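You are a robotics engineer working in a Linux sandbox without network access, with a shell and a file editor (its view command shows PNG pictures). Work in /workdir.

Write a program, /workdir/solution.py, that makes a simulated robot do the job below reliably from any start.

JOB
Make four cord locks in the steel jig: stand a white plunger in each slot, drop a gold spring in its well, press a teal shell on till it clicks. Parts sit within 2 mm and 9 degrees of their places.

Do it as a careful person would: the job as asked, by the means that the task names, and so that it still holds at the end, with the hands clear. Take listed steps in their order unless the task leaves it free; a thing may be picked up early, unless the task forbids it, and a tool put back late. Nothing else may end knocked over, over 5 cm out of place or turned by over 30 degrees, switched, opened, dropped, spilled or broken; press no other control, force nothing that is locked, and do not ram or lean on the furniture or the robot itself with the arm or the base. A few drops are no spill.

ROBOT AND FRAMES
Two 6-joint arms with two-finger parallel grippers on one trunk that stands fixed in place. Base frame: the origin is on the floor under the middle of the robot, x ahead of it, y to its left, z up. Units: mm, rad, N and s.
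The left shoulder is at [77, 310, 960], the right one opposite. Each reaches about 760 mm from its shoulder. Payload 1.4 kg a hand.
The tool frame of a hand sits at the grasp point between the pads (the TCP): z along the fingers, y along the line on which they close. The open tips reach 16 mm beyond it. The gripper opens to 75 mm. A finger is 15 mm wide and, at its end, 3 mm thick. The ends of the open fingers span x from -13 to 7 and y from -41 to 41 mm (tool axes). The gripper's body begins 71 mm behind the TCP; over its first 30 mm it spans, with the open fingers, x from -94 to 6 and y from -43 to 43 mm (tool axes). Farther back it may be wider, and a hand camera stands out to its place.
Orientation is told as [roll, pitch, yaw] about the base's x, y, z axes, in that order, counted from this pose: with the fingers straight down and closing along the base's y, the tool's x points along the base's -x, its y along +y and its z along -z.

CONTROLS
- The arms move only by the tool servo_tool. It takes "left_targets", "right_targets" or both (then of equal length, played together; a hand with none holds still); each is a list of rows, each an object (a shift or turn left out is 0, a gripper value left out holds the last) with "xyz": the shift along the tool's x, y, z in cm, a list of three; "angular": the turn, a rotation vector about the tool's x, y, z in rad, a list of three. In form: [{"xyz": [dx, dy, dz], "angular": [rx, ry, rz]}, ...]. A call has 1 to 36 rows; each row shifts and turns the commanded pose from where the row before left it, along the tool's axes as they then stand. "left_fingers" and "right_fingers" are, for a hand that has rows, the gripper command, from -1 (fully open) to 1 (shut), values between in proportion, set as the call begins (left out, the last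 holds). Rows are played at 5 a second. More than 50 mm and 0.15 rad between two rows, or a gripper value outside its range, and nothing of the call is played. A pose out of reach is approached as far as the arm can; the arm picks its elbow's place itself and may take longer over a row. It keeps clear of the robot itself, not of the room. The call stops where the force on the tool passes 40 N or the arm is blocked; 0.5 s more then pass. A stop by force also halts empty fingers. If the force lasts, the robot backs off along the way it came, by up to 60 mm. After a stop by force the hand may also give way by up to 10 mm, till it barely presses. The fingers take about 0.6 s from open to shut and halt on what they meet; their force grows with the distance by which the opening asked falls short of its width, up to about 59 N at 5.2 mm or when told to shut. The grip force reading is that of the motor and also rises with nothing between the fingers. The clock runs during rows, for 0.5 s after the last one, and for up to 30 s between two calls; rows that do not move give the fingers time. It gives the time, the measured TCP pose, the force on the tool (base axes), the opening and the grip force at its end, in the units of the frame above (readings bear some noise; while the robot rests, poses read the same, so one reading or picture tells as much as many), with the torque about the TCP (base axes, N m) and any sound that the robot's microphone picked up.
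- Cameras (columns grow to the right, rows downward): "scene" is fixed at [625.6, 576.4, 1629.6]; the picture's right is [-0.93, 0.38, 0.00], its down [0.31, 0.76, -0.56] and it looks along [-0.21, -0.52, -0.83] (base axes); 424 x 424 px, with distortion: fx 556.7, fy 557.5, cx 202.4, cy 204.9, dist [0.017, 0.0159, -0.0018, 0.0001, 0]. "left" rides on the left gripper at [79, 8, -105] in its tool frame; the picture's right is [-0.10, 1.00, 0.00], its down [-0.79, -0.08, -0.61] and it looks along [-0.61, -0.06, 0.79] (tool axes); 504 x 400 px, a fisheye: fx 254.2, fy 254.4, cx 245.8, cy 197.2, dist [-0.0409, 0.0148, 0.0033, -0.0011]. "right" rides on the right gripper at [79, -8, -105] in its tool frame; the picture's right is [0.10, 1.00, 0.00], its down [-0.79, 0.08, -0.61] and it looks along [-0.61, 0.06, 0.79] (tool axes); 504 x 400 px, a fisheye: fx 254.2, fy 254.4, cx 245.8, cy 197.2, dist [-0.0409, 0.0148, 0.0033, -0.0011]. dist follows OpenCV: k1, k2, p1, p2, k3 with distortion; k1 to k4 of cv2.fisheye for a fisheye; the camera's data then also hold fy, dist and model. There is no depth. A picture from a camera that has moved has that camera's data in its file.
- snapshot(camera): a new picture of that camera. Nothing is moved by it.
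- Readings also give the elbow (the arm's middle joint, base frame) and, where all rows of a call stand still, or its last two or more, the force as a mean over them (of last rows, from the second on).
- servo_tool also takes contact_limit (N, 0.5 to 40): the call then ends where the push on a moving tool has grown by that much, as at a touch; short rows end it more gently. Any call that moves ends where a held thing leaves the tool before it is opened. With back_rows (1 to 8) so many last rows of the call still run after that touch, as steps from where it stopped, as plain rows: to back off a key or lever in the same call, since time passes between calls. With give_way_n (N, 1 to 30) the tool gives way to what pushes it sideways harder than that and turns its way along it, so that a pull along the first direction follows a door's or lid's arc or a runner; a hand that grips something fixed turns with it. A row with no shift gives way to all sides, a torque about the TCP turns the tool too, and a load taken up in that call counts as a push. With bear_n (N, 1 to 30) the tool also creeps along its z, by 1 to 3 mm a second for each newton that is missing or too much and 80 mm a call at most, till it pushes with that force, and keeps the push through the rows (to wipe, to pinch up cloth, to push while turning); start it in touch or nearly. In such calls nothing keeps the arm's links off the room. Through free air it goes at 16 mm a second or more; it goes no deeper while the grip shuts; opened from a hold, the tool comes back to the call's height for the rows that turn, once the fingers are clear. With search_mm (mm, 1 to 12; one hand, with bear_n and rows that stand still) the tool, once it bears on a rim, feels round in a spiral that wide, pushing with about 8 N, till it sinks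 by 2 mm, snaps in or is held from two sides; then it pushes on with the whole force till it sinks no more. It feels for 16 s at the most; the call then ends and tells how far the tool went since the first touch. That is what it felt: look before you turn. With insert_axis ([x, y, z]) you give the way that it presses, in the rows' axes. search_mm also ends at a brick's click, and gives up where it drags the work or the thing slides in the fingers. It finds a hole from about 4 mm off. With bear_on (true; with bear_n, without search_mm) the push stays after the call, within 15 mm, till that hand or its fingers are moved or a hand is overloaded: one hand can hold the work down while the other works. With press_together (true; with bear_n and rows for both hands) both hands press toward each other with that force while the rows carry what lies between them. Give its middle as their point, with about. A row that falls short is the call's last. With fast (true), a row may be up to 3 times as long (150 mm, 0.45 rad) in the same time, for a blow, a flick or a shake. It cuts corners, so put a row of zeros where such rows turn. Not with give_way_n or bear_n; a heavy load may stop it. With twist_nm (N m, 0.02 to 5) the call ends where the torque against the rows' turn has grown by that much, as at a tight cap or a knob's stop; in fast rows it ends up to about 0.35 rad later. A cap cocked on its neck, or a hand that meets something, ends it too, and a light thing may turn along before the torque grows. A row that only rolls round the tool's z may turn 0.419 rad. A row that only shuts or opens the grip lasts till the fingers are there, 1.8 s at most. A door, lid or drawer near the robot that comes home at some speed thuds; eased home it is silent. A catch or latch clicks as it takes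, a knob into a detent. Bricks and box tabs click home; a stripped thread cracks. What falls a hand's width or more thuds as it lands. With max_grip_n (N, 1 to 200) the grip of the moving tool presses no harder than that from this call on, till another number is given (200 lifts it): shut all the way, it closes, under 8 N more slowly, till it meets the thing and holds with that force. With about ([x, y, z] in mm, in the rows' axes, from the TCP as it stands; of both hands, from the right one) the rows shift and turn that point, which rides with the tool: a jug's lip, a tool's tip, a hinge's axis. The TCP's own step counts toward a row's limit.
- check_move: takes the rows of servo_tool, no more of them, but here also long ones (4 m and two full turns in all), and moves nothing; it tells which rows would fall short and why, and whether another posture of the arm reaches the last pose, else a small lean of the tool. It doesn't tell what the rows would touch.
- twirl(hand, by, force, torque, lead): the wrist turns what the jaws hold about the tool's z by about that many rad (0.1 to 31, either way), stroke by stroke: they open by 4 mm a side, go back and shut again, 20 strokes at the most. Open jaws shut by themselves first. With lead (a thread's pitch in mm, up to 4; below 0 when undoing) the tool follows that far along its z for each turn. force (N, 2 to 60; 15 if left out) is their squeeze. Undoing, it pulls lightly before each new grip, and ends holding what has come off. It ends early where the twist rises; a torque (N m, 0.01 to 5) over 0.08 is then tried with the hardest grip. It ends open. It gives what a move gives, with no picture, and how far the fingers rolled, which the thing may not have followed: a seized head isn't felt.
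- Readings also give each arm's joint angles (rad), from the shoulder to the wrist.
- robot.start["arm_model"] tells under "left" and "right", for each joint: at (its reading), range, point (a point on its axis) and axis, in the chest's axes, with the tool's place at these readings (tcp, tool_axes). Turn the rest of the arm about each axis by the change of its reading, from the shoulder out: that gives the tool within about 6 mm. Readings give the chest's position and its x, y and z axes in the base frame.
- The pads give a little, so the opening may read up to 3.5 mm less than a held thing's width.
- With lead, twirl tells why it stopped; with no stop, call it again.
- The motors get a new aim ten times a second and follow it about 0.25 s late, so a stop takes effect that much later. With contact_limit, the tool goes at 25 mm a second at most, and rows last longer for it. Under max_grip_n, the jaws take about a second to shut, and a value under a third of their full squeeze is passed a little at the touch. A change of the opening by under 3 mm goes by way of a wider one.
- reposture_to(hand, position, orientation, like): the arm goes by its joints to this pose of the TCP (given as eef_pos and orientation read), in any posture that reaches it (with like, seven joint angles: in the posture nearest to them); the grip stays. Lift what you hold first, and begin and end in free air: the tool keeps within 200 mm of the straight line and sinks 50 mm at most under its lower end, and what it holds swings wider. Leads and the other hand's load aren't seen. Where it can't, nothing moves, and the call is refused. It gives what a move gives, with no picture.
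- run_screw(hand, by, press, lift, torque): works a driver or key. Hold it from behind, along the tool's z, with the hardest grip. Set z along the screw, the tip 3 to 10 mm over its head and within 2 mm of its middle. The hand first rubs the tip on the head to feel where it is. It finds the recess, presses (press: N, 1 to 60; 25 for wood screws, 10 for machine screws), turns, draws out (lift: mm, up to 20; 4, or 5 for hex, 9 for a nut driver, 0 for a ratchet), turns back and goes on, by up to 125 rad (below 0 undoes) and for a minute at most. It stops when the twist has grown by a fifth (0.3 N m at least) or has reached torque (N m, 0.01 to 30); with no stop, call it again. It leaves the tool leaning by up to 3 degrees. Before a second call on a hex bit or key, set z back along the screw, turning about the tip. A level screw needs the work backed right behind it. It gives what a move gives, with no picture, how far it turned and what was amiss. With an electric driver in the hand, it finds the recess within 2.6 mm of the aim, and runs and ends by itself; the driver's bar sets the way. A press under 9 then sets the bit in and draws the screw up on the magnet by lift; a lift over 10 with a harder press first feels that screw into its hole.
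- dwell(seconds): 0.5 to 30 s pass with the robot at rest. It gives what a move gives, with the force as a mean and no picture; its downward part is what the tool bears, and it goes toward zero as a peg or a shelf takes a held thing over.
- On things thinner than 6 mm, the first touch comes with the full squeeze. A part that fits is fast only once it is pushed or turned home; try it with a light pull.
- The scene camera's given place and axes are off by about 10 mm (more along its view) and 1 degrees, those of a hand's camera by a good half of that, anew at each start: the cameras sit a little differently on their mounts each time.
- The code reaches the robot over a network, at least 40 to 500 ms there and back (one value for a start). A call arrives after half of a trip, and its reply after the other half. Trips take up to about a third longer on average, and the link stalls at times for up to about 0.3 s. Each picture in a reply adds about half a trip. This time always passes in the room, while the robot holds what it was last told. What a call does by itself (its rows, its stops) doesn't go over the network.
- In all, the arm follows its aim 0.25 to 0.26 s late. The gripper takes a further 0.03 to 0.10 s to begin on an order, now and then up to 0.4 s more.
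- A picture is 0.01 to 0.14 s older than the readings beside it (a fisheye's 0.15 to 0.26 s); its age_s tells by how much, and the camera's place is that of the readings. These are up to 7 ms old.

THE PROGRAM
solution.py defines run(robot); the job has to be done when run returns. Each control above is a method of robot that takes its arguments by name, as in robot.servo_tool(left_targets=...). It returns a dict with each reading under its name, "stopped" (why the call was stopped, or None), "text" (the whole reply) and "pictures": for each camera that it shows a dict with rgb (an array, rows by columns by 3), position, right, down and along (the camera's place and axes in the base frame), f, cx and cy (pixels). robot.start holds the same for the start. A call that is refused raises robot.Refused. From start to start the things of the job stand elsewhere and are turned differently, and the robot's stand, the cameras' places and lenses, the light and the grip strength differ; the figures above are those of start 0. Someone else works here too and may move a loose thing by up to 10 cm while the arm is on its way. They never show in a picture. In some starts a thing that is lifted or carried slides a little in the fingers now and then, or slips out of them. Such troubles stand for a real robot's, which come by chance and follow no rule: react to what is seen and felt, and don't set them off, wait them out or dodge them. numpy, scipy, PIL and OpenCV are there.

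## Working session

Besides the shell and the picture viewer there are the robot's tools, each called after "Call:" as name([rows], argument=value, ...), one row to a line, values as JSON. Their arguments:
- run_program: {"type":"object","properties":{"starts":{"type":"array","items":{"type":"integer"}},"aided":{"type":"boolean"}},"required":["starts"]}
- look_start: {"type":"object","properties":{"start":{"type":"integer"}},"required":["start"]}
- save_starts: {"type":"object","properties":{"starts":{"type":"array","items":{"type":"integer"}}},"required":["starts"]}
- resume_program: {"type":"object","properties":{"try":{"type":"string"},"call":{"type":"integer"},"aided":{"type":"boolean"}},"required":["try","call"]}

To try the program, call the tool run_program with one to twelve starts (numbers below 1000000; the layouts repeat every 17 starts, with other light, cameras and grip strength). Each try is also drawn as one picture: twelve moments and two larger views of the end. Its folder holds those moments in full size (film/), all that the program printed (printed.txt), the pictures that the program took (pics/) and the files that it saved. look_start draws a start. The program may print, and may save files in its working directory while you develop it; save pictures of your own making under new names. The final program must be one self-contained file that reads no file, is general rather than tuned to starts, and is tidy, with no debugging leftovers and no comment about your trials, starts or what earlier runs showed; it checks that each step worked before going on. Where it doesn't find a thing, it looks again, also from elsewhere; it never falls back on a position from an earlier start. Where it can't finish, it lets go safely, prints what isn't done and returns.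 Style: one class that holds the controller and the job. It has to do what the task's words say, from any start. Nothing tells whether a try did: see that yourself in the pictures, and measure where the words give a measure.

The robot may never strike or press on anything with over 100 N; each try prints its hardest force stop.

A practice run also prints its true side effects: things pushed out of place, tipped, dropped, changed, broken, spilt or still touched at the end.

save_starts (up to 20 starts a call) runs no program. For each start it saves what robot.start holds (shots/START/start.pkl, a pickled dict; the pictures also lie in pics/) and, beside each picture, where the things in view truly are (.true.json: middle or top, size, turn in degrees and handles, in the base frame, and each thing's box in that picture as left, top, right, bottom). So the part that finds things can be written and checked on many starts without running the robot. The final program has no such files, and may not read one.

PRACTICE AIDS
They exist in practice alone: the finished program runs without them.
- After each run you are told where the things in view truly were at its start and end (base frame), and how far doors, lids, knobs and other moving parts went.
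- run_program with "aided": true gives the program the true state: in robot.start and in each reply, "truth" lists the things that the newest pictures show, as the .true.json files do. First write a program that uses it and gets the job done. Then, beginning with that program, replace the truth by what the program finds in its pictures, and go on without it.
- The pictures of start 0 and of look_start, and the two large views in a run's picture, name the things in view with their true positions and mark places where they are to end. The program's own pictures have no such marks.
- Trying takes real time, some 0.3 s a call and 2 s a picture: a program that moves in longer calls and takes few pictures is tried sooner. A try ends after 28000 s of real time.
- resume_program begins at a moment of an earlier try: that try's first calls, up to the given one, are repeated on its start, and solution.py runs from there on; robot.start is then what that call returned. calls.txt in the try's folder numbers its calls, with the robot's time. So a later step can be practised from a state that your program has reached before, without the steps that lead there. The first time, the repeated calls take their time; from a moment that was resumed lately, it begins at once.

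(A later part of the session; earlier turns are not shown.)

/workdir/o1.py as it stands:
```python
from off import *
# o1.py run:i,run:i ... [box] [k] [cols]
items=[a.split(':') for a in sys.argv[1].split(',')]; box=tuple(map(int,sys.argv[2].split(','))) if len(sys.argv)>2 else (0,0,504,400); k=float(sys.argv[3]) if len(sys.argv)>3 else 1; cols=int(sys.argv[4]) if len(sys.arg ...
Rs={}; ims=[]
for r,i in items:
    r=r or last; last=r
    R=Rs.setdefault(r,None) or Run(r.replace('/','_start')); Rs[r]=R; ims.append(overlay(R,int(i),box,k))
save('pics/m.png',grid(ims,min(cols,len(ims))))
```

Call:
run_program(starts=[19,20,21,24,25,26,27,28,29,30,32,33], aided=true)

```text
start 19: the program ran to its end; ended at 421 s after 388 calls; force stops 0; side effects: lk shell1 is still touched; picture: runs/010_start19/film.png
truly, at the start (base frame, mm): steel jig middle [415.0, -10.0, 750.0], turned -90.0 degrees; white plunger middle [352.0, 188.0, 762.0], turned -85.0 degrees; white plunger middle [358.0, 129.0, 762.0], turned -85.0 degrees; white plunger middle [400.0, 193.0, 762.0], turned -85.0 degrees; white plunger middle [406.0, 133.0, 762.0], turned -85.0 degrees; teal shell middle [405.0, -207.0, 763.0], turned -73.0 degrees; teal shell middle [423.0, -265.0, 763.0], turned -73.0 degrees; teal shell middle [451.0, -193.0, 763.0], turned -73.0 degrees; teal shell middle [469.0, -251.0, 763.0], turned -73.0 degrees; finished teal lock middle [295.0, -170.0, 746.0], turned -78.0 degrees; plunger holder middle [379.0, 161.0, 749.0], turned -85.0 degrees; spring holder middle [328.0, 15.0, 749.0], turned -64.0 degrees; shell holder middle [437.0, -229.0, 749.0], turned -73.0 degrees; lid middle [560.0, 50.0, 799.0], turned 98.0 degrees; lidded box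 for finished locks middle [560.0, 50.0, 770.0], turned 98.0 degrees; ink pad middle [620.0, -250.0, 748.0], turned 90.0 degrees
truly, at the end (base frame, mm): steel jig middle [415.0, -10.0, 750.0], turned -90.0 degrees; white plunger middle [415.0, -33.0, 765.0], turned -90.0 degrees; white plunger middle [415.0, 59.0, 765.0], turned -90.0 degrees; gold spring middle [415.0, 13.0, 771.0], turned 163.0 degrees; white plunger middle [415.0, -79.0, 765.0], turned -90.0 degrees; white plunger middle [415.0, 13.0, 765.0], turned -90.0 degrees; gold spring middle [415.0, -33.0, 771.0], turned 0.0 degrees; teal shell middle [416.0, 14.0, 813.0], turned -91.0 degrees; teal shell middle [415.0, -79.0, 773.0], turned 89.0 degrees; teal shell middle [450.0, -194.0, 763.0], turned -73.0 degrees; teal shell middle [468.0, -251.0, 763.0], turned -73.0 degrees; spring holder middle [328.0, 16.0, 749.0], turned -64.0 degrees; lid middle [560.0, 50.0, 799.0], turned 98.0 degrees; lidded box for finished locks middle [560.0, 50.0, 770.0], turned 98.0 degrees; plunger holder middle [379.0, 161.0, 749.0], turned -85.0 degrees; finished teal lock middle [295.0, -170.0, 746.0], turned -78.0 degrees
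END stages [3, 2, 2, 2] calls 389

start 20: the program ran to its end; ended at 522 s after 392 calls; force stops 0; side effects: none; picture: runs/010_start20/film.png
truly, at the start (base frame, mm): steel jig middle [365.0, 40.0, 750.0], turned -90.0 degrees; white plunger middle [283.0, 287.0, 762.0], turned -110.0 degrees; gold spring middle [308.0, -14.0, 760.0], turned 88.0 degrees; white plunger middle [262.0, 231.0, 762.0], turned -110.0 degrees; gold spring middle [306.0, -50.0, 760.0], turned 158.0 degrees; white plunger middle [328.0, 270.0, 762.0], turned -110.0 degrees; gold spring middle [305.0, -86.0, 760.0], turned -132.0 degrees; white plunger middle [307.0, 214.0, 762.0], turned -110.0 degrees; gold spring middle [304.0, -122.0, 760.0], turned -62.0 degrees; teal shell middle [367.0, -103.0, 763.0], turned -97.0 degrees; teal shell middle [360.0, -162.0, 763.0], turned -97.0 degrees; teal shell middle [415.0, -108.0, 763.0], turned -97.0 degrees; teal shell middle [408.0, -168.0, 763.0], turned -97.0 degrees; spring holder middle [306.0, -68.0, 749.0], turned -92.0 degrees; finished teal lock middle [245.0, -120.0, 746.0], turned -78.0 degrees; shell holder middle [388.0, -135.0, 749.0], turned -97.0 degrees
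truly, at the end (base frame, mm): steel jig middle [365.0, 40.0, 750.0], turned -90.0 degrees; white plunger middle [365.0, 110.0, 766.0], turned 90.0 degrees; gold spring middle [365.0, -30.0, 771.0], turned 91.0 degrees; white plunger middle [365.0, 17.0, 765.0], turned 90.0 degrees; gold spring middle [306.0, -50.0, 760.0], turned 158.0 degrees; white plunger middle [365.0, 63.0, 765.0], turned 90.0 degrees; gold spring middle [365.0, 63.0, 771.0], turned -133.0 degrees; white plunger middle [365.0, -29.0, 765.0], turned 90.0 degrees; gold spring middle [365.0, 17.0, 771.0], turned -60.0 degrees; teal shell middle [365.0, -29.0, 773.0], turned -90.0 degrees; teal shell middle [365.0, 63.0, 773.0], turned -90.0 degrees; teal shell middle [365.0, 17.0, 773.0], turned -90.0 degrees; teal shell middle [408.0, -168.0, 763.0], turned -97.0 degrees; narrow yellow prong middle [218.0, 613.0, 745.0], turned -94.0 degrees; plunger holder middle [295.0, 251.0, 749.0], turned -110.0 degrees; finished teal lock middle [245.0, -120.0, 746.0], turned -78.0 degrees
END stages [3, 3, 3, 0] calls 393

start 21: the program ran to its end; ended at 79 s after 48 calls; force stops 0; side effects: lk plunger4 is still touched; picture: runs/010_start21/film.png
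truly, at the start (base frame, mm): steel jig middle [248.0, 255.0, 750.0], turned -88.0 degrees; white plunger middle [346.0, 287.0, 762.0], turned -89.0 degrees; white plunger middle [347.0, 227.0, 762.0], turned -89.0 degrees; white plunger middle [394.0, 288.0, 762.0], turned -89.0 degrees; white plunger middle [395.0, 228.0, 762.0], turned -89.0 degrees; teal shell middle [365.0, -39.0, 763.0], turned -79.0 degrees; teal shell middle [377.0, -98.0, 763.0], turned -79.0 degrees; teal shell middle [412.0, -30.0, 763.0], turned -79.0 degrees; teal shell middle [424.0, -89.0, 763.0], turned -79.0 degrees; plunger holder middle [370.0, 258.0, 749.0], turned -89.0 degrees; spring holder middle [325.0, 114.0, 749.0], turned -92.0 degrees; lid middle [510.0, 100.0, 799.0], turned 98.0 degrees; finished teal lock middle [245.0, -120.0, 746.0], turned -78.0 degrees; lidded box for finished locks middle [510.0, 100.0, 770.0], turned 98.0 degrees; shell holder middle [395.0, -64.0, 749.0], turned -79.0 degrees; ink pad middle [570.0, -200.0, 748.0], turned 90.0 degrees
truly, at the end (base frame, mm): steel jig middle [248.0, 255.0, 750.0], turned -88.0 degrees; white plunger middle [346.0, 287.0, 762.0], turned -89.0 degrees; white plunger middle [347.0, 227.0, 762.0], turned -89.0 degrees; white plunger middle [394.0, 288.0, 762.0], turned -89.0 degrees; white plunger middle [245.0, 324.0, 764.0], turned 93.0 degrees; teal shell middle [365.0, -39.0, 763.0], turned -79.0 degrees; teal shell middle [377.0, -98.0, 763.0], turned -79.0 degrees; teal shell middle [412.0, -30.0, 763.0], turned -79.0 degrees; teal shell middle [424.0, -89.0, 763.0], turned -79.0 degrees; plunger holder middle [370.0, 258.0, 749.0], turned -89.0 degrees; spring holder middle [325.0, 114.0, 749.0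], turned -92.0 degrees; narrow yellow prong middle [217.0, 613.0, 745.0], turned -94.0 degrees; lidded box for finished locks middle [510.0, 100.0, 770.0], turned 98.0 degrees; lid middle [510.0, 100.0, 799.0], turned 98.0 degrees; clear bag of shells middle [597.0, 408.0, 752.0]; finished teal lock middle [245.0, -120.0, 746.0], turned -78.0 degrees
END stages [0, 0, 0, 0] calls 49

start 24: the program ran to its end; ended at 647 s after 440 calls; force stops 0; side effects: none; picture: runs/010_start24/film.png
truly, at the start (base frame, mm): steel jig middle [365.0, 40.0, 750.0], turned -90.0 degrees; white plunger middle [296.0, 239.0, 762.0], turned -62.0 degrees; white plunger middle [323.0, 186.0, 762.0], turned -62.0 degrees; white plunger middle [338.0, 261.0, 762.0], turned -62.0 degrees; white plunger middle [366.0, 208.0, 762.0], turned -62.0 degrees; teal shell middle [328.0, -160.0, 763.0], turned -77.0 degrees; teal shell middle [341.0, -218.0, 763.0], turned -77.0 degrees; teal shell middle [375.0, -149.0, 763.0], turned -77.0 degrees; teal shell middle [388.0, -208.0, 763.0], turned -77.0 degrees; finished teal lock middle [245.0, -120.0, 746.0], turned -78.0 degrees; shell holder middle [358.0, -184.0, 749.0], turned -77.0 degrees; spring holder middle [274.0, 59.0, 749.0], turned -92.0 degrees; plunger holder middle [331.0, 224.0, 749.0], turned -62.0 degrees; lid middle [510.0, 100.0, 799.0], turned 98.0 degrees; lidded box for finished locks middle [510.0, 100.0, 770.0], turned 98.0 degrees; ink pad middle [570.0, -200.0, 748.0], turned 90.0 degrees
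truly, at the end (base frame, mm): steel jig middle [365.0, 40.0, 750.0], turned -90.0 degrees; white plunger middle [350.0, 17.0, 764.0], turned -87.0 degrees; gold spring middle [277.0, 114.0, 760.0], turned 88.0 degrees; white plunger middle [365.0, 109.0, 765.0], turned -90.0 degrees; white plunger middle [365.0, -29.0, 765.0], turned -90.0 degrees; white plunger middle [365.0, 63.0, 765.0], turned -90.0 degrees; teal shell middle [365.0, -29.0, 773.0], turned -90.0 degrees; teal shell middle [365.0, 109.0, 773.0], turned -91.0 degrees; teal shell middle [365.0, 63.0, 773.0], turned -91.0 degrees; teal shell middle [388.0, -208.0, 763.0], turned -77.0 degrees; plunger holder middle [331.0, 224.0, 749.0], turned -62.0 degrees; shell holder middle [358.0, -184.0, 749.0], turned -77.0 degrees; clear bag of shells middle [597.0, 408.0, 752.0]; finished teal lock middle [245.0, -120.0, 746.0], turned -78.0 degrees
END stages [3, 0, 3, 3] calls 441

start 25: the program ran to its end; ended at 587 s after 568 calls; force stops 1, the hardest at 40 N; side effects: none; picture: runs/010_start25/film.png
truly, at the start (base frame, mm): steel jig middle [465.0, -60.0, 750.0], turned -90.0 degrees; white plunger middle [391.0, 158.0, 762.0], turned -84.0 degrees; white plunger middle [397.0, 98.0, 762.0], turned -84.0 degrees; white plunger middle [439.0, 163.0, 762.0], turned -84.0 degrees; white plunger middle [445.0, 104.0, 762.0], turned -84.0 degrees; teal shell middle [475.0, -217.0, 763.0], turned -93.0 degrees; teal shell middle [472.0, -277.0, 763.0], turned -93.0 degrees; teal shell middle [523.0, -219.0, 763.0], turned -93.0 degrees; teal shell middle [520.0, -279.0, 763.0], turned -93.0 degrees; spring holder middle [340.0, -28.0, 749.0], turned -121.0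 degrees; plunger holder middle [418.0, 131.0, 749.0], turned -84.0 degrees; finished teal lock middle [345.0, -220.0, 746.0], turned -78.0 degrees; lid middle [610.0, 0.0, 799.0], turned 98.0 degrees; lidded box for finished locks middle [610.0, 0.0, 770.0], turned 98.0 degrees
truly, at the end (base frame, mm): steel jig middle [465.0, -60.0, 750.0], turned -90.0 degrees; white plunger middle [465.0, -37.0, 765.0], turned -90.0 degrees; white plunger middle [465.0, -129.0, 765.0], turned -90.0 degrees; white plunger middle [465.0, 9.0, 765.0], turned -90.0 degrees; white plunger middle [465.0, -83.0, 765.0], turned -90.0 degrees; gold spring middle [465.0, 9.0, 771.0], turned -75.0 degrees; teal shell middle [465.0, -129.0, 773.0], turned -91.0 degrees; teal shell middle [465.0, -37.0, 773.0], turned -90.0 degrees; teal shell middle [465.0, -83.0, 773.0], turned -90.0 degrees; teal shell middle [465.0, 9.0, 773.0], turned -91.0 degrees; finished teal lock middle [345.0, -220.0, 746.0], turned -78.0 degrees; shell holder middle [498.0, -248.0, 749.0], turned -93.0 degrees; plunger holder middle [417.0, 131.0, 749.0], turned -83.0 degrees
END stages [3, 3, 3, 3] calls 569

start 26: the program ran to its end; ended at 594 s after 474 calls; force stops 0; side effects: none; picture: runs/010_start26/film.png
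truly, at the start (base frame, mm): steel jig middle [365.0, 40.0, 750.0], turned -90.0 degrees; white plunger middle [240.0, 231.0, 762.0], turned -95.0 degrees; white plunger middle [235.0, 171.0, 762.0], turned -95.0 degrees; white plunger middle [288.0, 226.0, 762.0], turned -95.0 degrees; white plunger middle [282.0, 167.0, 762.0], turned -95.0 degrees; teal shell middle [338.0, -139.0, 763.0], turned -107.0 degrees; teal shell middle [320.0, -196.0, 763.0], turned -107.0 degrees; teal shell middle [384.0, -153.0, 763.0], turned -107.0 degrees; teal shell middle [366.0, -211.0, 763.0], turned -107.0 degrees; spring holder middle [282.0, 50.0, 749.0], turned -76.0 degrees; plunger holder middle [261.0, 199.0, 749.0], turned -95.0 degrees; lid middle [510.0, 100.0, 799.0], turned 98.0 degrees; shell holder middle [352.0, -175.0, 749.0], turned -107.0 degrees; finished teal lock middle [245.0, -120.0, 746.0], turned -78.0 degrees; lidded box for finished locks middle [510.0, 100.0, 770.0], turned 98.0 degrees; ink pad middle [570.0, -200.0, 748.0], turned 90.0 degrees
truly, at the end (base frame, mm): steel jig middle [365.0, 40.0, 750.0], turned -90.0 degrees; white plunger middle [365.0, 17.0, 765.0], turned -90.0 degrees; gold spring middle [365.0, -28.0, 771.0], turned 91.0 degrees; white plunger middle [365.0, 63.0, 765.0], turned -90.0 degrees; gold spring middle [365.0, 63.0, 771.0], turned 176.0 degrees; white plunger middle [365.0, -29.0, 765.0], turned -89.0 degrees; gold spring middle [365.0, 109.0, 771.0], turned -128.0 degrees; white plunger middle [365.0, 109.0, 765.0], turned -90.0 degrees; gold spring middle [365.0, 17.0, 771.0], turned -60.0 degrees; teal shell middle [365.0, 17.0, 773.0], turned -91.0 degrees; teal shell middle [365.0, 109.0, 773.0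], turned -91.0 degrees; teal shell middle [365.0, 63.0, 773.0], turned -91.0 degrees; teal shell middle [371.0, -210.0, 763.0], turned -107.0 degrees; plunger holder middle [261.0, 199.0, 749.0], turned -96.0 degrees; shell holder middle [352.0, -175.0, 749.0], turned -107.0 degrees; finished teal lock middle [245.0, -120.0, 746.0], turned -78.0 degrees
END stages [2, 3, 3, 3] calls 475

start 27: the program ran to its end; ended at 605 s after 537 calls; force stops 0; side effects: none; picture: runs/010_start27/film.png
truly, at the start (base frame, mm): steel jig middle [365.0, -10.0, 750.0], turned -90.0 degrees; white plunger middle [302.0, 216.0, 762.0], turned -114.0 degrees; white plunger middle [277.0, 162.0, 762.0], turned -114.0 degrees; white plunger middle [346.0, 197.0, 762.0], turned -114.0 degrees; white plunger middle [321.0, 142.0, 762.0], turned -114.0 degrees; teal shell middle [308.0, -204.0, 763.0], turned -90.0 degrees; teal shell middle [308.0, -264.0, 763.0], turned -90.0 degrees; teal shell middle [356.0, -203.0, 763.0], turned -90.0 degrees; teal shell middle [356.0, -263.0, 763.0], turned -90.0 degrees; shell holder middle [332.0, -233.0, 749.0], turned -90.0 degrees; finished teal lock middle [245.0, -170.0, 746.0], turned -78.0 degrees; spring holder middle [274.0, -7.0, 749.0], turned -91.0 degrees; plunger holder middle [312.0, 179.0, 749.0], turned -114.0 degrees; lid middle [510.0, 50.0, 799.0], turned 98.0 degrees; lidded box for finished locks middle [510.0, 50.0, 770.0], turned 98.0 degrees; ink pad middle [570.0, -250.0, 748.0], turned 90.0 degrees
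truly, at the end (base frame, mm): steel jig middle [365.0, -10.0, 750.0], turned -90.0 degrees; white plunger middle [365.0, -33.0, 765.0], turned 90.0 degrees; gold spring middle [365.0, 13.0, 771.0], turned 97.0 degrees; white plunger middle [365.0, 13.0, 765.0], turned -89.0 degrees; gold spring middle [365.0, 59.0, 771.0], turned 178.0 degrees; white plunger middle [365.0, -79.0, 765.0], turned 90.0 degrees; white plunger middle [365.0, 59.0, 765.0], turned -90.0 degrees; teal shell middle [365.0, -79.0, 773.0], turned -89.0 degrees; teal shell middle [365.0, 13.0, 773.0], turned -89.0 degrees; teal shell middle [365.0, -33.0, 773.0], turned -90.0 degrees; teal shell middle [365.0, 59.0, 773.0], turned -90.0 degrees; shell holder middle [332.0, -233.0, 749.0], turned -90.0 degrees; plunger holder middle [312.0, 179.0, 749.0], turned -114.0 degrees; finished teal lock middle [245.0, -170.0, 746.0], turned -78.0 degrees; clear bag of shells middle [597.0, 358.0, 752.0]
END stages [3, 3, 3, 3] calls 538

start 28: the program ran to its end; ended at 752 s after 546 calls; force stops 0; side effects: none; picture: runs/010_start28/film.png
truly, at the start (base frame, mm): steel jig middle [515.0, -60.0, 750.0], turned -90.0 degrees; white plunger middle [453.0, 138.0, 762.0], turned -72.0 degrees; white plunger middle [472.0, 81.0, 762.0], turned -72.0 degrees; white plunger middle [499.0, 153.0, 762.0], turned -72.0 degrees; white plunger middle [518.0, 96.0, 762.0], turned -72.0 degrees; teal shell middle [558.0, -228.0, 763.0], turned -111.0 degrees; teal shell middle [537.0, -284.0, 763.0], turned -111.0 degrees; teal shell middle [603.0, -245.0, 763.0], turned -111.0 degrees; teal shell middle [582.0, -301.0, 763.0], turned -111.0 degrees; narrow yellow prong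 middle [368.0, 513.0, 745.0], turned -94.0 degrees; finished teal lock middle [395.0, -220.0, 746.0], turned -78.0 degrees; spring holder middle [426.0, -114.0, 749.0], turned -108.0 degrees; shell holder middle [570.0, -264.0, 749.0], turned -111.0 degrees; plunger holder middle [485.0, 117.0, 749.0], turned -72.0 degrees
truly, at the end (base frame, mm): steel jig middle [515.0, -60.0, 750.0], turned -90.0 degrees; white plunger middle [515.0, -37.0, 765.0], turned -90.0 degrees; white plunger middle [515.0, -129.0, 765.0], turned -90.0 degrees; white plunger middle [515.0, 9.0, 765.0], turned -90.0 degrees; white plunger middle [515.0, -83.0, 765.0], turned -90.0 degrees; teal shell middle [515.0, -129.0, 773.0], turned -90.0 degrees; teal shell middle [515.0, -83.0, 773.0], turned -90.0 degrees; teal shell middle [515.0, 9.0, 773.0], turned -90.0 degrees; teal shell middle [515.0, -37.0, 773.0], turned -90.0 degrees; narrow yellow prong middle [368.0, 513.0, 745.0], turned -94.0 degrees; finished teal lock middle [395.0, -220.0, 746.0], turned -78.0 degrees; shell holder middle [570.0, -264.0, 749.0], turned -111.0 degrees; spring holder middle [426.0, -113.0, 749.0], turned -108.0 degrees
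END stages [3, 3, 3, 3] calls 547

start 29: the program ran to its end; ended at 449 s after 394 calls; force stops 0; side effects: none; picture: runs/010_start29/film.png
truly, at the start (base frame, mm): steel jig middle [415.0, 90.0, 750.0], turned -90.0 degrees; white plunger middle [320.0, 319.0, 762.0], turned -106.0 degrees; white plunger middle [304.0, 261.0, 762.0], turned -106.0 degrees; white plunger middle [366.0, 306.0, 762.0], turned -106.0 degrees; white plunger middle [350.0, 248.0, 762.0], turned -106.0 degrees; teal shell middle [447.0, -99.0, 763.0], turned -79.0 degrees; teal shell middle [459.0, -157.0, 763.0], turned -79.0 degrees; teal shell middle [494.0, -89.0, 763.0], turned -79.0 degrees; teal shell middle [506.0, -148.0, 763.0], turned -79.0 degrees; finished teal lock middle [295.0, -70.0, 746.0], turned -78.0 degrees; shell holder middle [477.0, -123.0, 749.0], turned -79.0 degrees; spring holder middle [342.0, 117.0, 749.0], turned -79.0 degrees; plunger holder middle [335.0, 283.0, 749.0], turned -106.0 degrees; lid middle [560.0, 150.0, 799.0], turned 98.0 degrees; lidded box for finished locks middle [560.0, 150.0, 770.0], turned 98.0 degrees; ink pad middle [620.0, -150.0, 748.0], turned 90.0 degrees
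truly, at the end (base frame, mm): steel jig middle [415.0, 90.0, 750.0], turned -90.0 degrees; white plunger middle [415.0, 159.0, 765.0], turned 91.0 degrees; gold spring middle [415.0, 22.0, 771.0], turned 91.0 degrees; white plunger middle [415.0, 67.0, 765.0], turned 91.0 degrees; gold spring middle [415.0, 113.0, 771.0], turned 152.0 degrees; white plunger middle [415.0, 113.0, 765.0], turned 90.0 degrees; gold spring middle [415.0, 159.0, 771.0], turned -81.0 degrees; white plunger middle [415.0, 21.0, 765.0], turned 90.0 degrees; gold spring middle [415.0, 67.0, 771.0], turned -60.0 degrees; teal shell middle [447.0, -99.0, 763.0], turned -79.0 degrees; teal shell middle [459.0, -157.0, 763.0], turned -79.0 degrees; teal shell middle [494.0, -89.0, 763.0], turned -79.0 degrees; teal shell middle [506.0, -148.0, 763.0], turned -79.0 degrees; plunger holder middle [335.0, 283.0, 749.0], turned -106.0 degrees; spring holder middle [341.0, 118.0, 749.0], turned -79.0 degrees; clear bag of shells middle [647.0, 458.0, 752.0]
END stages [2, 2, 2, 2] calls 395

start 30: the program ran to its end; ended at 123 s after 103 calls; force stops 0; side effects: lk plunger1 is still touched; picture: runs/010_start30/film.png
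truly, at the start (base frame, mm): steel jig middle [249.0, 287.0, 750.0], turned -101.0 degrees; white plunger middle [355.0, 230.0, 762.0], turned -96.0 degrees; white plunger middle [349.0, 171.0, 762.0], turned -96.0 degrees; white plunger middle [403.0, 225.0, 762.0], turned -96.0 degrees; white plunger middle [396.0, 165.0, 762.0], turned -96.0 degrees; teal shell middle [319.0, -100.0, 763.0], turned -64.0 degrees; teal shell middle [345.0, -154.0, 763.0], turned -64.0 degrees; teal shell middle [362.0, -79.0, 763.0], turned -64.0 degrees; teal shell middle [388.0, -133.0, 763.0], turned -64.0 degrees; spring holder middle [252.0, 54.0, 749.0], turned -69.0 degrees; plunger holder middle [376.0, 198.0, 749.0], turned -96.0 degrees; finished teal lock middle [245.0, -120.0, 746.0], turned -78.0 degrees; shell holder middle [354.0, -116.0, 749.0], turned -64.0 degrees; lid middle [510.0, 100.0, 799.0], turned 98.0 degrees; lidded box for finished locks middle [510.0, 100.0, 770.0], turned 98.0 degrees; clear bag of shells middle [597.0, 408.0, 752.0]
truly, at the end (base frame, mm): steel jig middle [249.0, 287.0, 750.0], turned -101.0 degrees; white plunger middle [236.0, 220.0, 764.0], turned -102.0 degrees; white plunger middle [245.0, 265.0, 765.0], turned -102.0 degrees; white plunger middle [403.0, 225.0, 762.0], turned -96.0 degrees; white plunger middle [396.0, 165.0, 762.0], turned -96.0 degrees; teal shell middle [319.0, -100.0, 763.0], turned -64.0 degrees; teal shell middle [345.0, -154.0, 763.0], turned -64.0 degrees; teal shell middle [362.0, -79.0, 763.0], turned -64.0 degrees; teal shell middle [388.0, -133.0, 763.0], turned -64.0 degrees; plunger holder middle [376.0, 198.0, 749.0], turned -96.0 degrees; spring holder middle [252.0, 54.0, 749.0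], turned -69.0 degrees; lidded box for finished locks middle [510.0, 100.0, 770.0], turned 98.0 degrees; lid middle [510.0, 100.0, 799.0], turned 98.0 degrees; finished teal lock middle [245.0, -120.0, 746.0], turned -78.0 degrees; shell holder middle [354.0, -116.0, 749.0], turned -64.0 degrees; clear bag of shells middle [597.0, 408.0, 752.0]
END stages [0, 1, 0, 0] calls 104

start 32: the program ran to its end; ended at 406 s after 322 calls; force stops 2, the hardest at 40 N; side effects: none; picture: runs/010_start32/film.png
truly, at the start (base frame, mm): steel jig middle [316.0, 336.0, 750.0], turned 97.0 degrees; white plunger middle [432.0, 352.0, 762.0], turned -112.0 degrees; white plunger middle [409.0, 296.0, 762.0], turned -112.0 degrees; white plunger middle [476.0, 333.0, 762.0], turned -112.0 degrees; white plunger middle [453.0, 278.0, 762.0], turned -112.0 degrees; teal shell middle [459.0, 42.0, 763.0], turned -59.0 degrees; teal shell middle [490.0, -9.0, 763.0], turned -59.0 degrees; teal shell middle [500.0, 67.0, 763.0], turned -59.0 degrees; teal shell middle [531.0, 16.0, 763.0], turned -59.0 degrees; plunger holder middle [442.0, 315.0, 749.0], turned -112.0 degrees; spring holder middle [347.0, 135.0, 749.0], turned -94.0 degrees; lid middle [610.0, 200.0, 799.0], turned 98.0 degrees; lidded box for finished locks middle [610.0, 200.0, 770.0], turned 98.0 degrees; finished teal lock middle [345.0, -20.0, 746.0], turned -78.0 degrees; shell holder middle [495.0, 29.0, 749.0], turned -59.0 degrees
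truly, at the end (base frame, mm): steel jig middle [316.0, 336.0, 750.0], turned 97.0 degrees; white plunger middle [319.0, 313.0, 765.0], turned 97.0 degrees; white plunger middle [325.0, 268.0, 765.0], turned 97.0 degrees; white plunger middle [313.0, 359.0, 765.0], turned -83.0 degrees; white plunger middle [307.0, 405.0, 765.0], turned -83.0 degrees; teal shell middle [459.0, 42.0, 763.0], turned -59.0 degrees; teal shell middle [490.0, -9.0, 763.0], turned -59.0 degrees; teal shell middle [500.0, 67.0, 763.0], turned -59.0 degrees; teal shell middle [531.0, 16.0, 763.0], turned -59.0 degrees; shell holder middle [495.0, 29.0, 749.0], turned -59.0 degrees; finished teal lock middle [345.0, -20.0, 746.0], turned -78.0 degrees; spring holder middle [346.0, 135.0, 749.0], turned -93.0 degrees; lid middle [610.0, 200.0, 799.0], turned 98.0 degrees; lidded box for finished locks middle [610.0, 200.0, 770.0], turned 98.0 degrees; ink pad middle [670.0, -100.0, 748.0], turned 90.0 degrees; CHECKED stamp middle [740.0, 20.0, 779.0], turned 100.0 degrees
END stages [2, 2, 2, 2] calls 323

start 33: the program ran to its end; ended at 702 s after 603 calls; force stops 0; side effects: none; picture: runs/010_start33/film.png
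truly, at the start (base frame, mm): steel jig middle [515.0, -10.0, 750.0], turned -90.0 degrees; white plunger middle [392.0, 215.0, 762.0], turned -113.0 degrees; white plunger middle [369.0, 160.0, 762.0], turned -113.0 degrees; white plunger middle [437.0, 197.0, 762.0], turned -113.0 degrees; white plunger middle [414.0, 141.0, 762.0], turned -113.0 degrees; teal shell middle [484.0, -205.0, 763.0], turned -66.0 degrees; teal shell middle [509.0, -260.0, 763.0], turned -66.0 degrees; teal shell middle [527.0, -185.0, 763.0], turned -66.0 degrees; teal shell middle [552.0, -240.0, 763.0], turned -66.0 degrees; finished teal lock middle [395.0, -170.0, 746.0], turned -78.0 degrees; spring holder middle [395.0, 9.0, 749.0], turned -69.0 degrees; plunger holder middle [403.0, 178.0, 749.0], turned -113.0 degrees; shell holder middle [518.0, -223.0, 749.0], turned -66.0 degrees; lid middle [660.0, 50.0, 799.0], turned 98.0 degrees; lidded box for finished locks middle [660.0, 50.0, 770.0], turned 98.0 degrees
truly, at the end (base frame, mm): steel jig middle [515.0, -10.0, 750.0], turned -90.0 degrees; white plunger middle [515.0, 13.0, 765.0], turned 90.0 degrees; white plunger middle [515.0, -79.0, 765.0], turned -90.0 degrees; gold spring middle [515.0, 60.0, 771.0], turned 153.0 degrees; white plunger middle [515.0, 59.0, 765.0], turned 90.0 degrees; white plunger middle [515.0, -33.0, 765.0], turned -90.0 degrees; teal shell middle [515.0, -33.0, 773.0], turned 90.0 degrees; teal shell middle [515.0, 59.0, 773.0], turned 90.0 degrees; teal shell middle [515.0, -79.0, 773.0], turned 90.0 degrees; teal shell middle [515.0, 13.0, 773.0], turned 90.0 degrees; narrow yellow prong middle [368.0, 563.0, 745.0], turned -94.0 degrees; plunger holder middle [401.0, 179.0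, 749.0], turned -113.0 degrees; finished teal lock middle [395.0, -170.0, 746.0], turned -78.0 degrees; shell holder middle [518.0, -223.0, 749.0], turned -66.0 degrees
END stages [3, 3, 3, 3] calls 604
```

```bash
cd /workdir; for d in runs/010_*; do echo == $d; grep -nE '!!!|Error' $d/dev.txt | cut -c1-210; done
```

```text
== runs/010_start19
339:!!! SETBACK the shell fixture has moved
403:!!! SETBACK the jig fixture is not where it was
== runs/010_start20
106:!!! SLIP the plunger slipped out of the left hand [369.41 104.29 804.75]
115:!!! LOOSE [([365.0, 110.0, 766.0], 89.0, 15)]
== runs/010_start21
52:!!! SETBACK the jig fixture is not where it was
== runs/010_start24
140:!!! SLIP the plunger slipped out of the left hand [354.86  13.34 806.92]
149:!!! LOOSE [([350.0, 17.0, 764.0], -87.0, 90)]
196:!!! SETBACK the spring fixture has moved
215:!!! SETBACK the spring fixture has moved
234:!!! SETBACK the spring fixture has moved
343:!!! SETBACK the shell fixture is not where it was
== runs/010_start25
389:!!! SETBACK the shell fixture has moved
400:!!! SETBACK the right arm was stopped: stopped in row 1 (right hand): the force on the tool passed its limit at 40 N (the readings are from after the stop); the commanded pose is now the measured one
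== runs/010_start26
344:!!! SLIP the shell slipped out of the right hand [ 369.07 -210.46  866.07]
351:!!! LOOSE [([371.0, -210.0, 763.0], -107.0, 120)]
== runs/010_start27
== runs/010_start28
== runs/010_start29
316:!!! SETBACK the shell fixture is not where it was
333:!!! SETBACK the shell fixture is not where it was
348:!!! SETBACK the shell fixture is not where it was
368:!!! SETBACK the shell fixture is not where it was
385:!!! SETBACK the shell fixture is not where it was
404:!!! SETBACK the shell fixture is not where it was
414:!!! SETBACK the shell fixture is not where it was
== runs/010_start30
108:!!! SETBACK the jig fixture is not where it was
== runs/010_start32
304:!!! SETBACK the shell fixture has moved
312:!!! SETBACK the shell fixture is not where it was
324:!!! SETBACK the shell fixture is not where it was
334:!!! SETBACK the shell fixture is not where it was
340:!!! SETBACK the left arm was stopped: stopped in row 2 (left hand): the force on the tool passed its limit at 40 N (the readings are from after the stop); the commanded pose is now the measured one
== runs/010_start33
```

```bash
cd /workdir; p(){ echo "== $1"; sed -n "$2,$3p" runs/010_start$1/dev.txt | cut -c1-170; }; p 19 334 339; p 19 397 403; p 21 44 52; p 30 102 108; p 24 192 196; p 25 386 400; p 29 309 316; p 32 301 312; p 32 336 340
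```

```text
== 19
    323 r t 344.8 [413.5, 63.4, 871.4] F [-4.4, -4.2, -0.1] op 11.4 0.0  
    324 r t 348.5 [393.3, -181.5, 868.6] F [1.6, 1.4, -1.5] op 22.4 0.1  
  look 325 r shell she!:0.07/1.6 jig:0.94/2.2 0.2s 
    326 r t 350.5 [393.3, -181.5, 868.5] F [2.3, 0.8, -0.4] op 22.4 0.1  
  look 327 r shell she!:0.07/0.8 jig:0.95/0.7 0.3s 
!!! SETBACK the shell fixture has moved
== 19
    383 r t 416.4 [403.5, -208.4, 866.7] F [-0.6, -0.6, -1.1] op 10.0 56.7  
    384 r t 418.8 [412.9, 16.0, 868.7] F [-3.0, -2.6, 0.0] op 9.9 56.7  
  look 385 r jig jig:0.85/0.8 spr:0.96/1.0 plu:0.96/0.7 0.1s foot [25.04 -2.71 79.18] ERR shell [-0.05 -0.69 -1.22] true [417.0, 15.0, 853.0] -91.0 1
    386 r t 420.3 [411.4, 16.1, 828.9] F [0.5, 0.0, 1.4] op 9.9 56.6  
  look 387 r jig jig!:0.00/0.9 spr:0.98/1.5 0.2s foot [24.55 -1.25 39.37] ERR shell [-0.5  -0.28 -1.03] true [416.0, 15.0, 813.0] -91.0 1
  look 388 r jig jig!:0.00/0.4 spr:0.98/0.8 0.3s foot [24.42 -1.33 39.48] ERR shell [-0.62 -0.36 -0.92] true [416.0, 15.0, 813.0] -91.0 1
!!! SETBACK the jig fixture is not where it was
== 21
    41 l t 70.9 [242.5, 321.6, 788.1] F [-0.2, -0.8, 0.6] op 5.0 57.7  
    42 l t 71.9 [242.1, 321.6, 788.2] F [2.4, 0.4, -0.7] op 5.0 58.0  
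  look 43 l jig jig:0.95/1.5 plu:0.99/0.9 0.1s foot [68.26 -0.1   2.61] ERR plunger [-0.69  0.23 -0.29] true [246.0, 324.0, 773.0] 93.0 1
    44 l t 74.2 [241.2, 321.6, 779.7] F [-1.8, 0.0, 9.7] op 5.0 57.6  
  look 45 l jig jig:0.95/1.1 plu:0.99/0.8 0.1s foot [68.23  0.52 -5.5 ] ERR plunger [-0.75 -0.17  0.6 ] true [245.0, 324.0, 764.0] 93.0 1
    46 l t 77.3 [238.4, 320.6, 777.2] F [-0.7, 0.9, 28.2] op 5.0 57.7  
  look 47 l jig jig!:0.38/7.5 plu!:0.85/9.0 0.4s foot [67.29  3.83 -8.05] ERR plunger [-1.7   2.95 -1.96] true [245.0, 324.0, 764.0] 93.0 1
  look 48 l jig jig!:0.38/6.5 plu:0.99/7.9 0.4s foot [68.    0.83 -5.23] ERR plunger [-0.93  0.07  0.86] true [245.0, 324.0, 764.0] 93.0 1
!!! SETBACK the jig fixture is not where it was
== 30
  look 98 l jig jig:0.96/1.2 plu:0.99/1.1 0.1s foot [-68.73   0.11   3.44] ERR plunger [-0.69  0.67  0.54] true [235.0, 219.0, 773.0] -102.0 0
    99 l t 119.2 [232.4, 206.4, 784.0] F [-0.4, 1.0, 19.4] op 5.0 55.8  
  look 100 l jig jig:0.94/0.8 plu:0.99/1.1 0.1s foot [-68.3    0.16  -2.66] ERR plunger [-0.06  0.82  2.44] true [235.0, 220.0, 765.0] -102.0 1
    101 l t 122.0 [230.3, 208.9, 778.9] F [-2.6, -1.6, 28.0] op 5.0 56.0  
  look 102 l jig jig!:0.61/5.4 plu!:0.95/8.5 0.3s foot [-66.17   2.7   -7.35] ERR plunger [-1.97 -2.58 -1.25] true [236.0, 220.0, 764.0] -102.0 1
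  look 103 l jig jig!:0.61/4.8 plu:0.96/7.3 0.4s foot [-67.37   0.42  -4.6 ] ERR plunger [-0.74 -0.44  1.49] true [236.0, 220.0, 764.0] -102.0 1
!!! SETBACK the jig fixture is not where it was
== 24
    182 l t 267.3 [272.8, 38.0, 866.4] F [1.4, -0.1, 0.0] op 14.9 0.1  
  look 183 l spring spr!:0.57/0.8 jig:0.61/1.2 plu:0.98/0.7 0.3s 
    184 l t 269.9 [272.7, 38.1, 866.3] F [1.0, -0.3, 1.1] op 14.9 0.1  
  look 185 l spring spr!:0.57/0.7 jig:0.67/0.7 plu:0.98/0.5 0.3s 
!!! SETBACK the spring fixture has moved
== 25
  look 375 r shell she!:0.94/8.3 jig:0.96/0.8 spr!:0.42/0.5 0.3s 
    376 r t 404.7 [485.2, -220.0, 867.9] F [-2.7, -0.7, -0.4] op 22.2 0.0  
  look 377 r shell she!:0.94/11.1 jig:0.96/0.4 spr!:0.42/0.5 0.3s 
!!! SETBACK the shell fixture has moved
  look 378 r None jig:0.96/0.3 spr!:0.42/0.6 she:0.94/1.0 0.9s 
PLAN ('shell', [0, 1, 2, 3]) (namespace(hand='right', endwise=False, tilt=0.17, cost=0.0), 3, 0) 0.7s
    379 r t 407.8 [472.7, -219.6, 864.7] F [3.0, 0.2, 0.9] op 22.2 0.1  
  look 380 r shell she:0.95/0.5 jig:0.96/1.0 spr!:0.43/0.6 0.2s 
    381 r t 409.3 [473.8, -219.1, 802.3] F [-3.1, -0.9, 0.9] op 22.2 0.0  
  look 382 r shell she:0.97/2.3 jig:0.95/0.9 0.1s 
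    383 r t 410.7 [472.7, -218.2, 792.8] F [0.7, 0.0, -0.6] op 22.2 0.0  
    384 r t 411.9 [472.7, -217.4, 778.8] F [-1.3, -0.4, 0.5] op 22.2 0.1  
  look 385 r shell she:0.97/1.6 0.1s 
    386 r t 412.9 [474.5, -216.9, 780.0] F [2.2, 1.1, 1.9] op 9.9 52.8 stopped in row 1 (right hand): the force on the tool passed its limit at 40 N (the readings are fro
!!! SETBACK the right arm was stopped: stopped in row 1 (right hand): the force on the tool passed its limit at 40 N (the readings are from after the stop); the commanded
== 29
  look 298 r shell she:0.00/1.3 jig!:0.80/0.6 0.2s 
    299 r t 361.3 [493.8, -94.2, 791.7] F [0.2, 0.1, 0.9] op 21.7 0.0  
    300 r t 362.5 [495.5, -93.5, 780.1] F [-0.4, -0.5, 0.5] op 21.7 0.2  
  look 301 r shell she:0.37/1.2 0.2s 
    302 r t 363.7 [494.8, -92.7, 779.9] F [1.2, 0.8, 0.8] op 21.7 0.0  
  look 303 r shell she!:0.32/0.9 0.2s 
  look 304 r shell she!:0.12/1.7 0.1s 
!!! SETBACK the shell fixture is not where it was
== 32
  look 290 l shell she!:0.02/6.0 0.1s 
    291 l t 368.9 [521.0, 9.5, 875.9] F [-4.2, 1.9, -0.7] op 22.4 0.1  
  look 292 l shell she!:0.97/10.0 0.2s 
!!! SETBACK the shell fixture has moved
  look 293 l None she:0.93/2.3 0.8s 
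PLAN ('shell', [0, 1, 2, 3]) (namespace(hand='left', endwise=False, tilt=0.35, cost=0.06479999999999997), 0, 3) 1.1s
    294 l t 373.0 [536.1, -0.4, 874.4] F [3.5, -2.8, -0.4] op 22.4 0.0  
  look 295 l shell she:0.99/2.1 0.1s 
    296 l t 374.9 [536.6, 1.1, 810.1] F [6.2, -3.3, -0.9] op 22.4 0.2  
  look 297 l shell she!:0.15/4.4 0.2s 
  look 298 l shell she!:0.00/11.9 0.2s 
!!! SETBACK the shell fixture is not where it was
== 32
    318 l t 399.1 [534.2, 1.9, 827.1] F [-4.4, 2.6, -0.5] op 30.7 0.1  
    319 l t 400.2 [529.0, 4.7, 869.3] F [-5.6, 3.4, 0.1] op 30.7 0.1  
PLAN ('shell', [0, 1, 2, 3]) (namespace(hand='left', endwise=False, tilt=0.35, cost=0.06479999999999997), 0, 3) 0.7s
    320 l t 402.0 [514.4, 12.8, 844.2] F [-3.3, 2.2, -2.8] op 22.3 0.0 stopped in row 2 (left hand): the force on the tool passed its limit at 40 N (the readings are from
!!! SETBACK the left arm was stopped: stopped in row 2 (left hand): the force on the tool passed its limit at 40 N (the readings are from after the stop); the commanded p
```

```bash
cd /workdir; python3 o1.py 010/19:325,010/19:387,010/24:183,010/25:375,010/25:385,010/29:298,010/32:295,010/32:297,010/32:290 0,0,504,300 1.25 3; sed -n 313,335p runs/010_start32/dev.txt | cut -c1-130
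```

```text
    299 l t 377.5 [537.2, 1.0, 810.6] F [-2.5, 1.3, -0.6] op 30.3 0.1  
    300 l t 378.7 [538.1, -0.5, 836.8] F [-2.5, 0.8, -0.3] op 30.3 0.1  
    301 l t 379.8 [541.2, -2.1, 881.1] F [-4.6, 3.7, 0.9] op 30.3 0.0  
PLAN ('shell', [0, 1, 2, 3]) (namespace(hand='left', endwise=False, tilt=0.35, cost=0.06479999999999997), 0, 3) 0.6s
    302 l t 381.6 [538.8, -0.2, 873.8] F [-20.1, 11.6, -7.0] op 22.4 0.1  
  look 303 l shell she!:0.07/3.7 0.1s 
    304 l t 384.3 [530.2, 4.3, 861.8] F [4.4, -4.7, -0.3] op 22.4 0.1  
  look 305 l shell she:0.99/2.3 0.1s 
    306 l t 386.4 [529.6, 5.6, 801.3] F [6.2, -3.4, -1.3] op 22.4 0.2  
  look 307 l shell she!:0.04/3.6 0.1s 
  look 308 l shell she!:0.76/16.0 0.2s 
!!! SETBACK the shell fixture is not where it was
    309 l t 389.0 [530.8, 4.5, 802.7] F [2.2, -1.3, 0.8] op 30.4 0.0  
    310 l t 390.1 [530.8, 4.6, 825.9] F [-2.8, 1.7, 0.4] op 30.4 0.1  
    311 l t 391.4 [527.9, 6.2, 867.8] F [-3.2, 0.5, 0.6] op 30.4 0.0  
PLAN ('shell', [0, 1, 2, 3]) (namespace(hand='left', endwise=False, tilt=0.35, cost=0.06479999999999997), 0, 3) 0.6s
    312 l t 393.2 [533.2, 3.0, 865.7] F [-2.7, 1.8, -0.9] op 22.5 0.0  
  look 313 l shell she:0.96/3.7 0.2s 
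    314 l t 395.3 [529.6, 4.4, 796.1] F [5.8, -3.8, -1.0] op 22.5 0.0  
  look 315 l shell she!:0.16/3.3 0.2s 
  look 316 l shell she!:0.09/2.6 0.2s 
!!! SETBACK the shell fixture is not where it was
    317 l t 397.9 [532.0, 3.9, 798.0] F [1.4, -0.4, -0.8] op 30.7 0.0  
```

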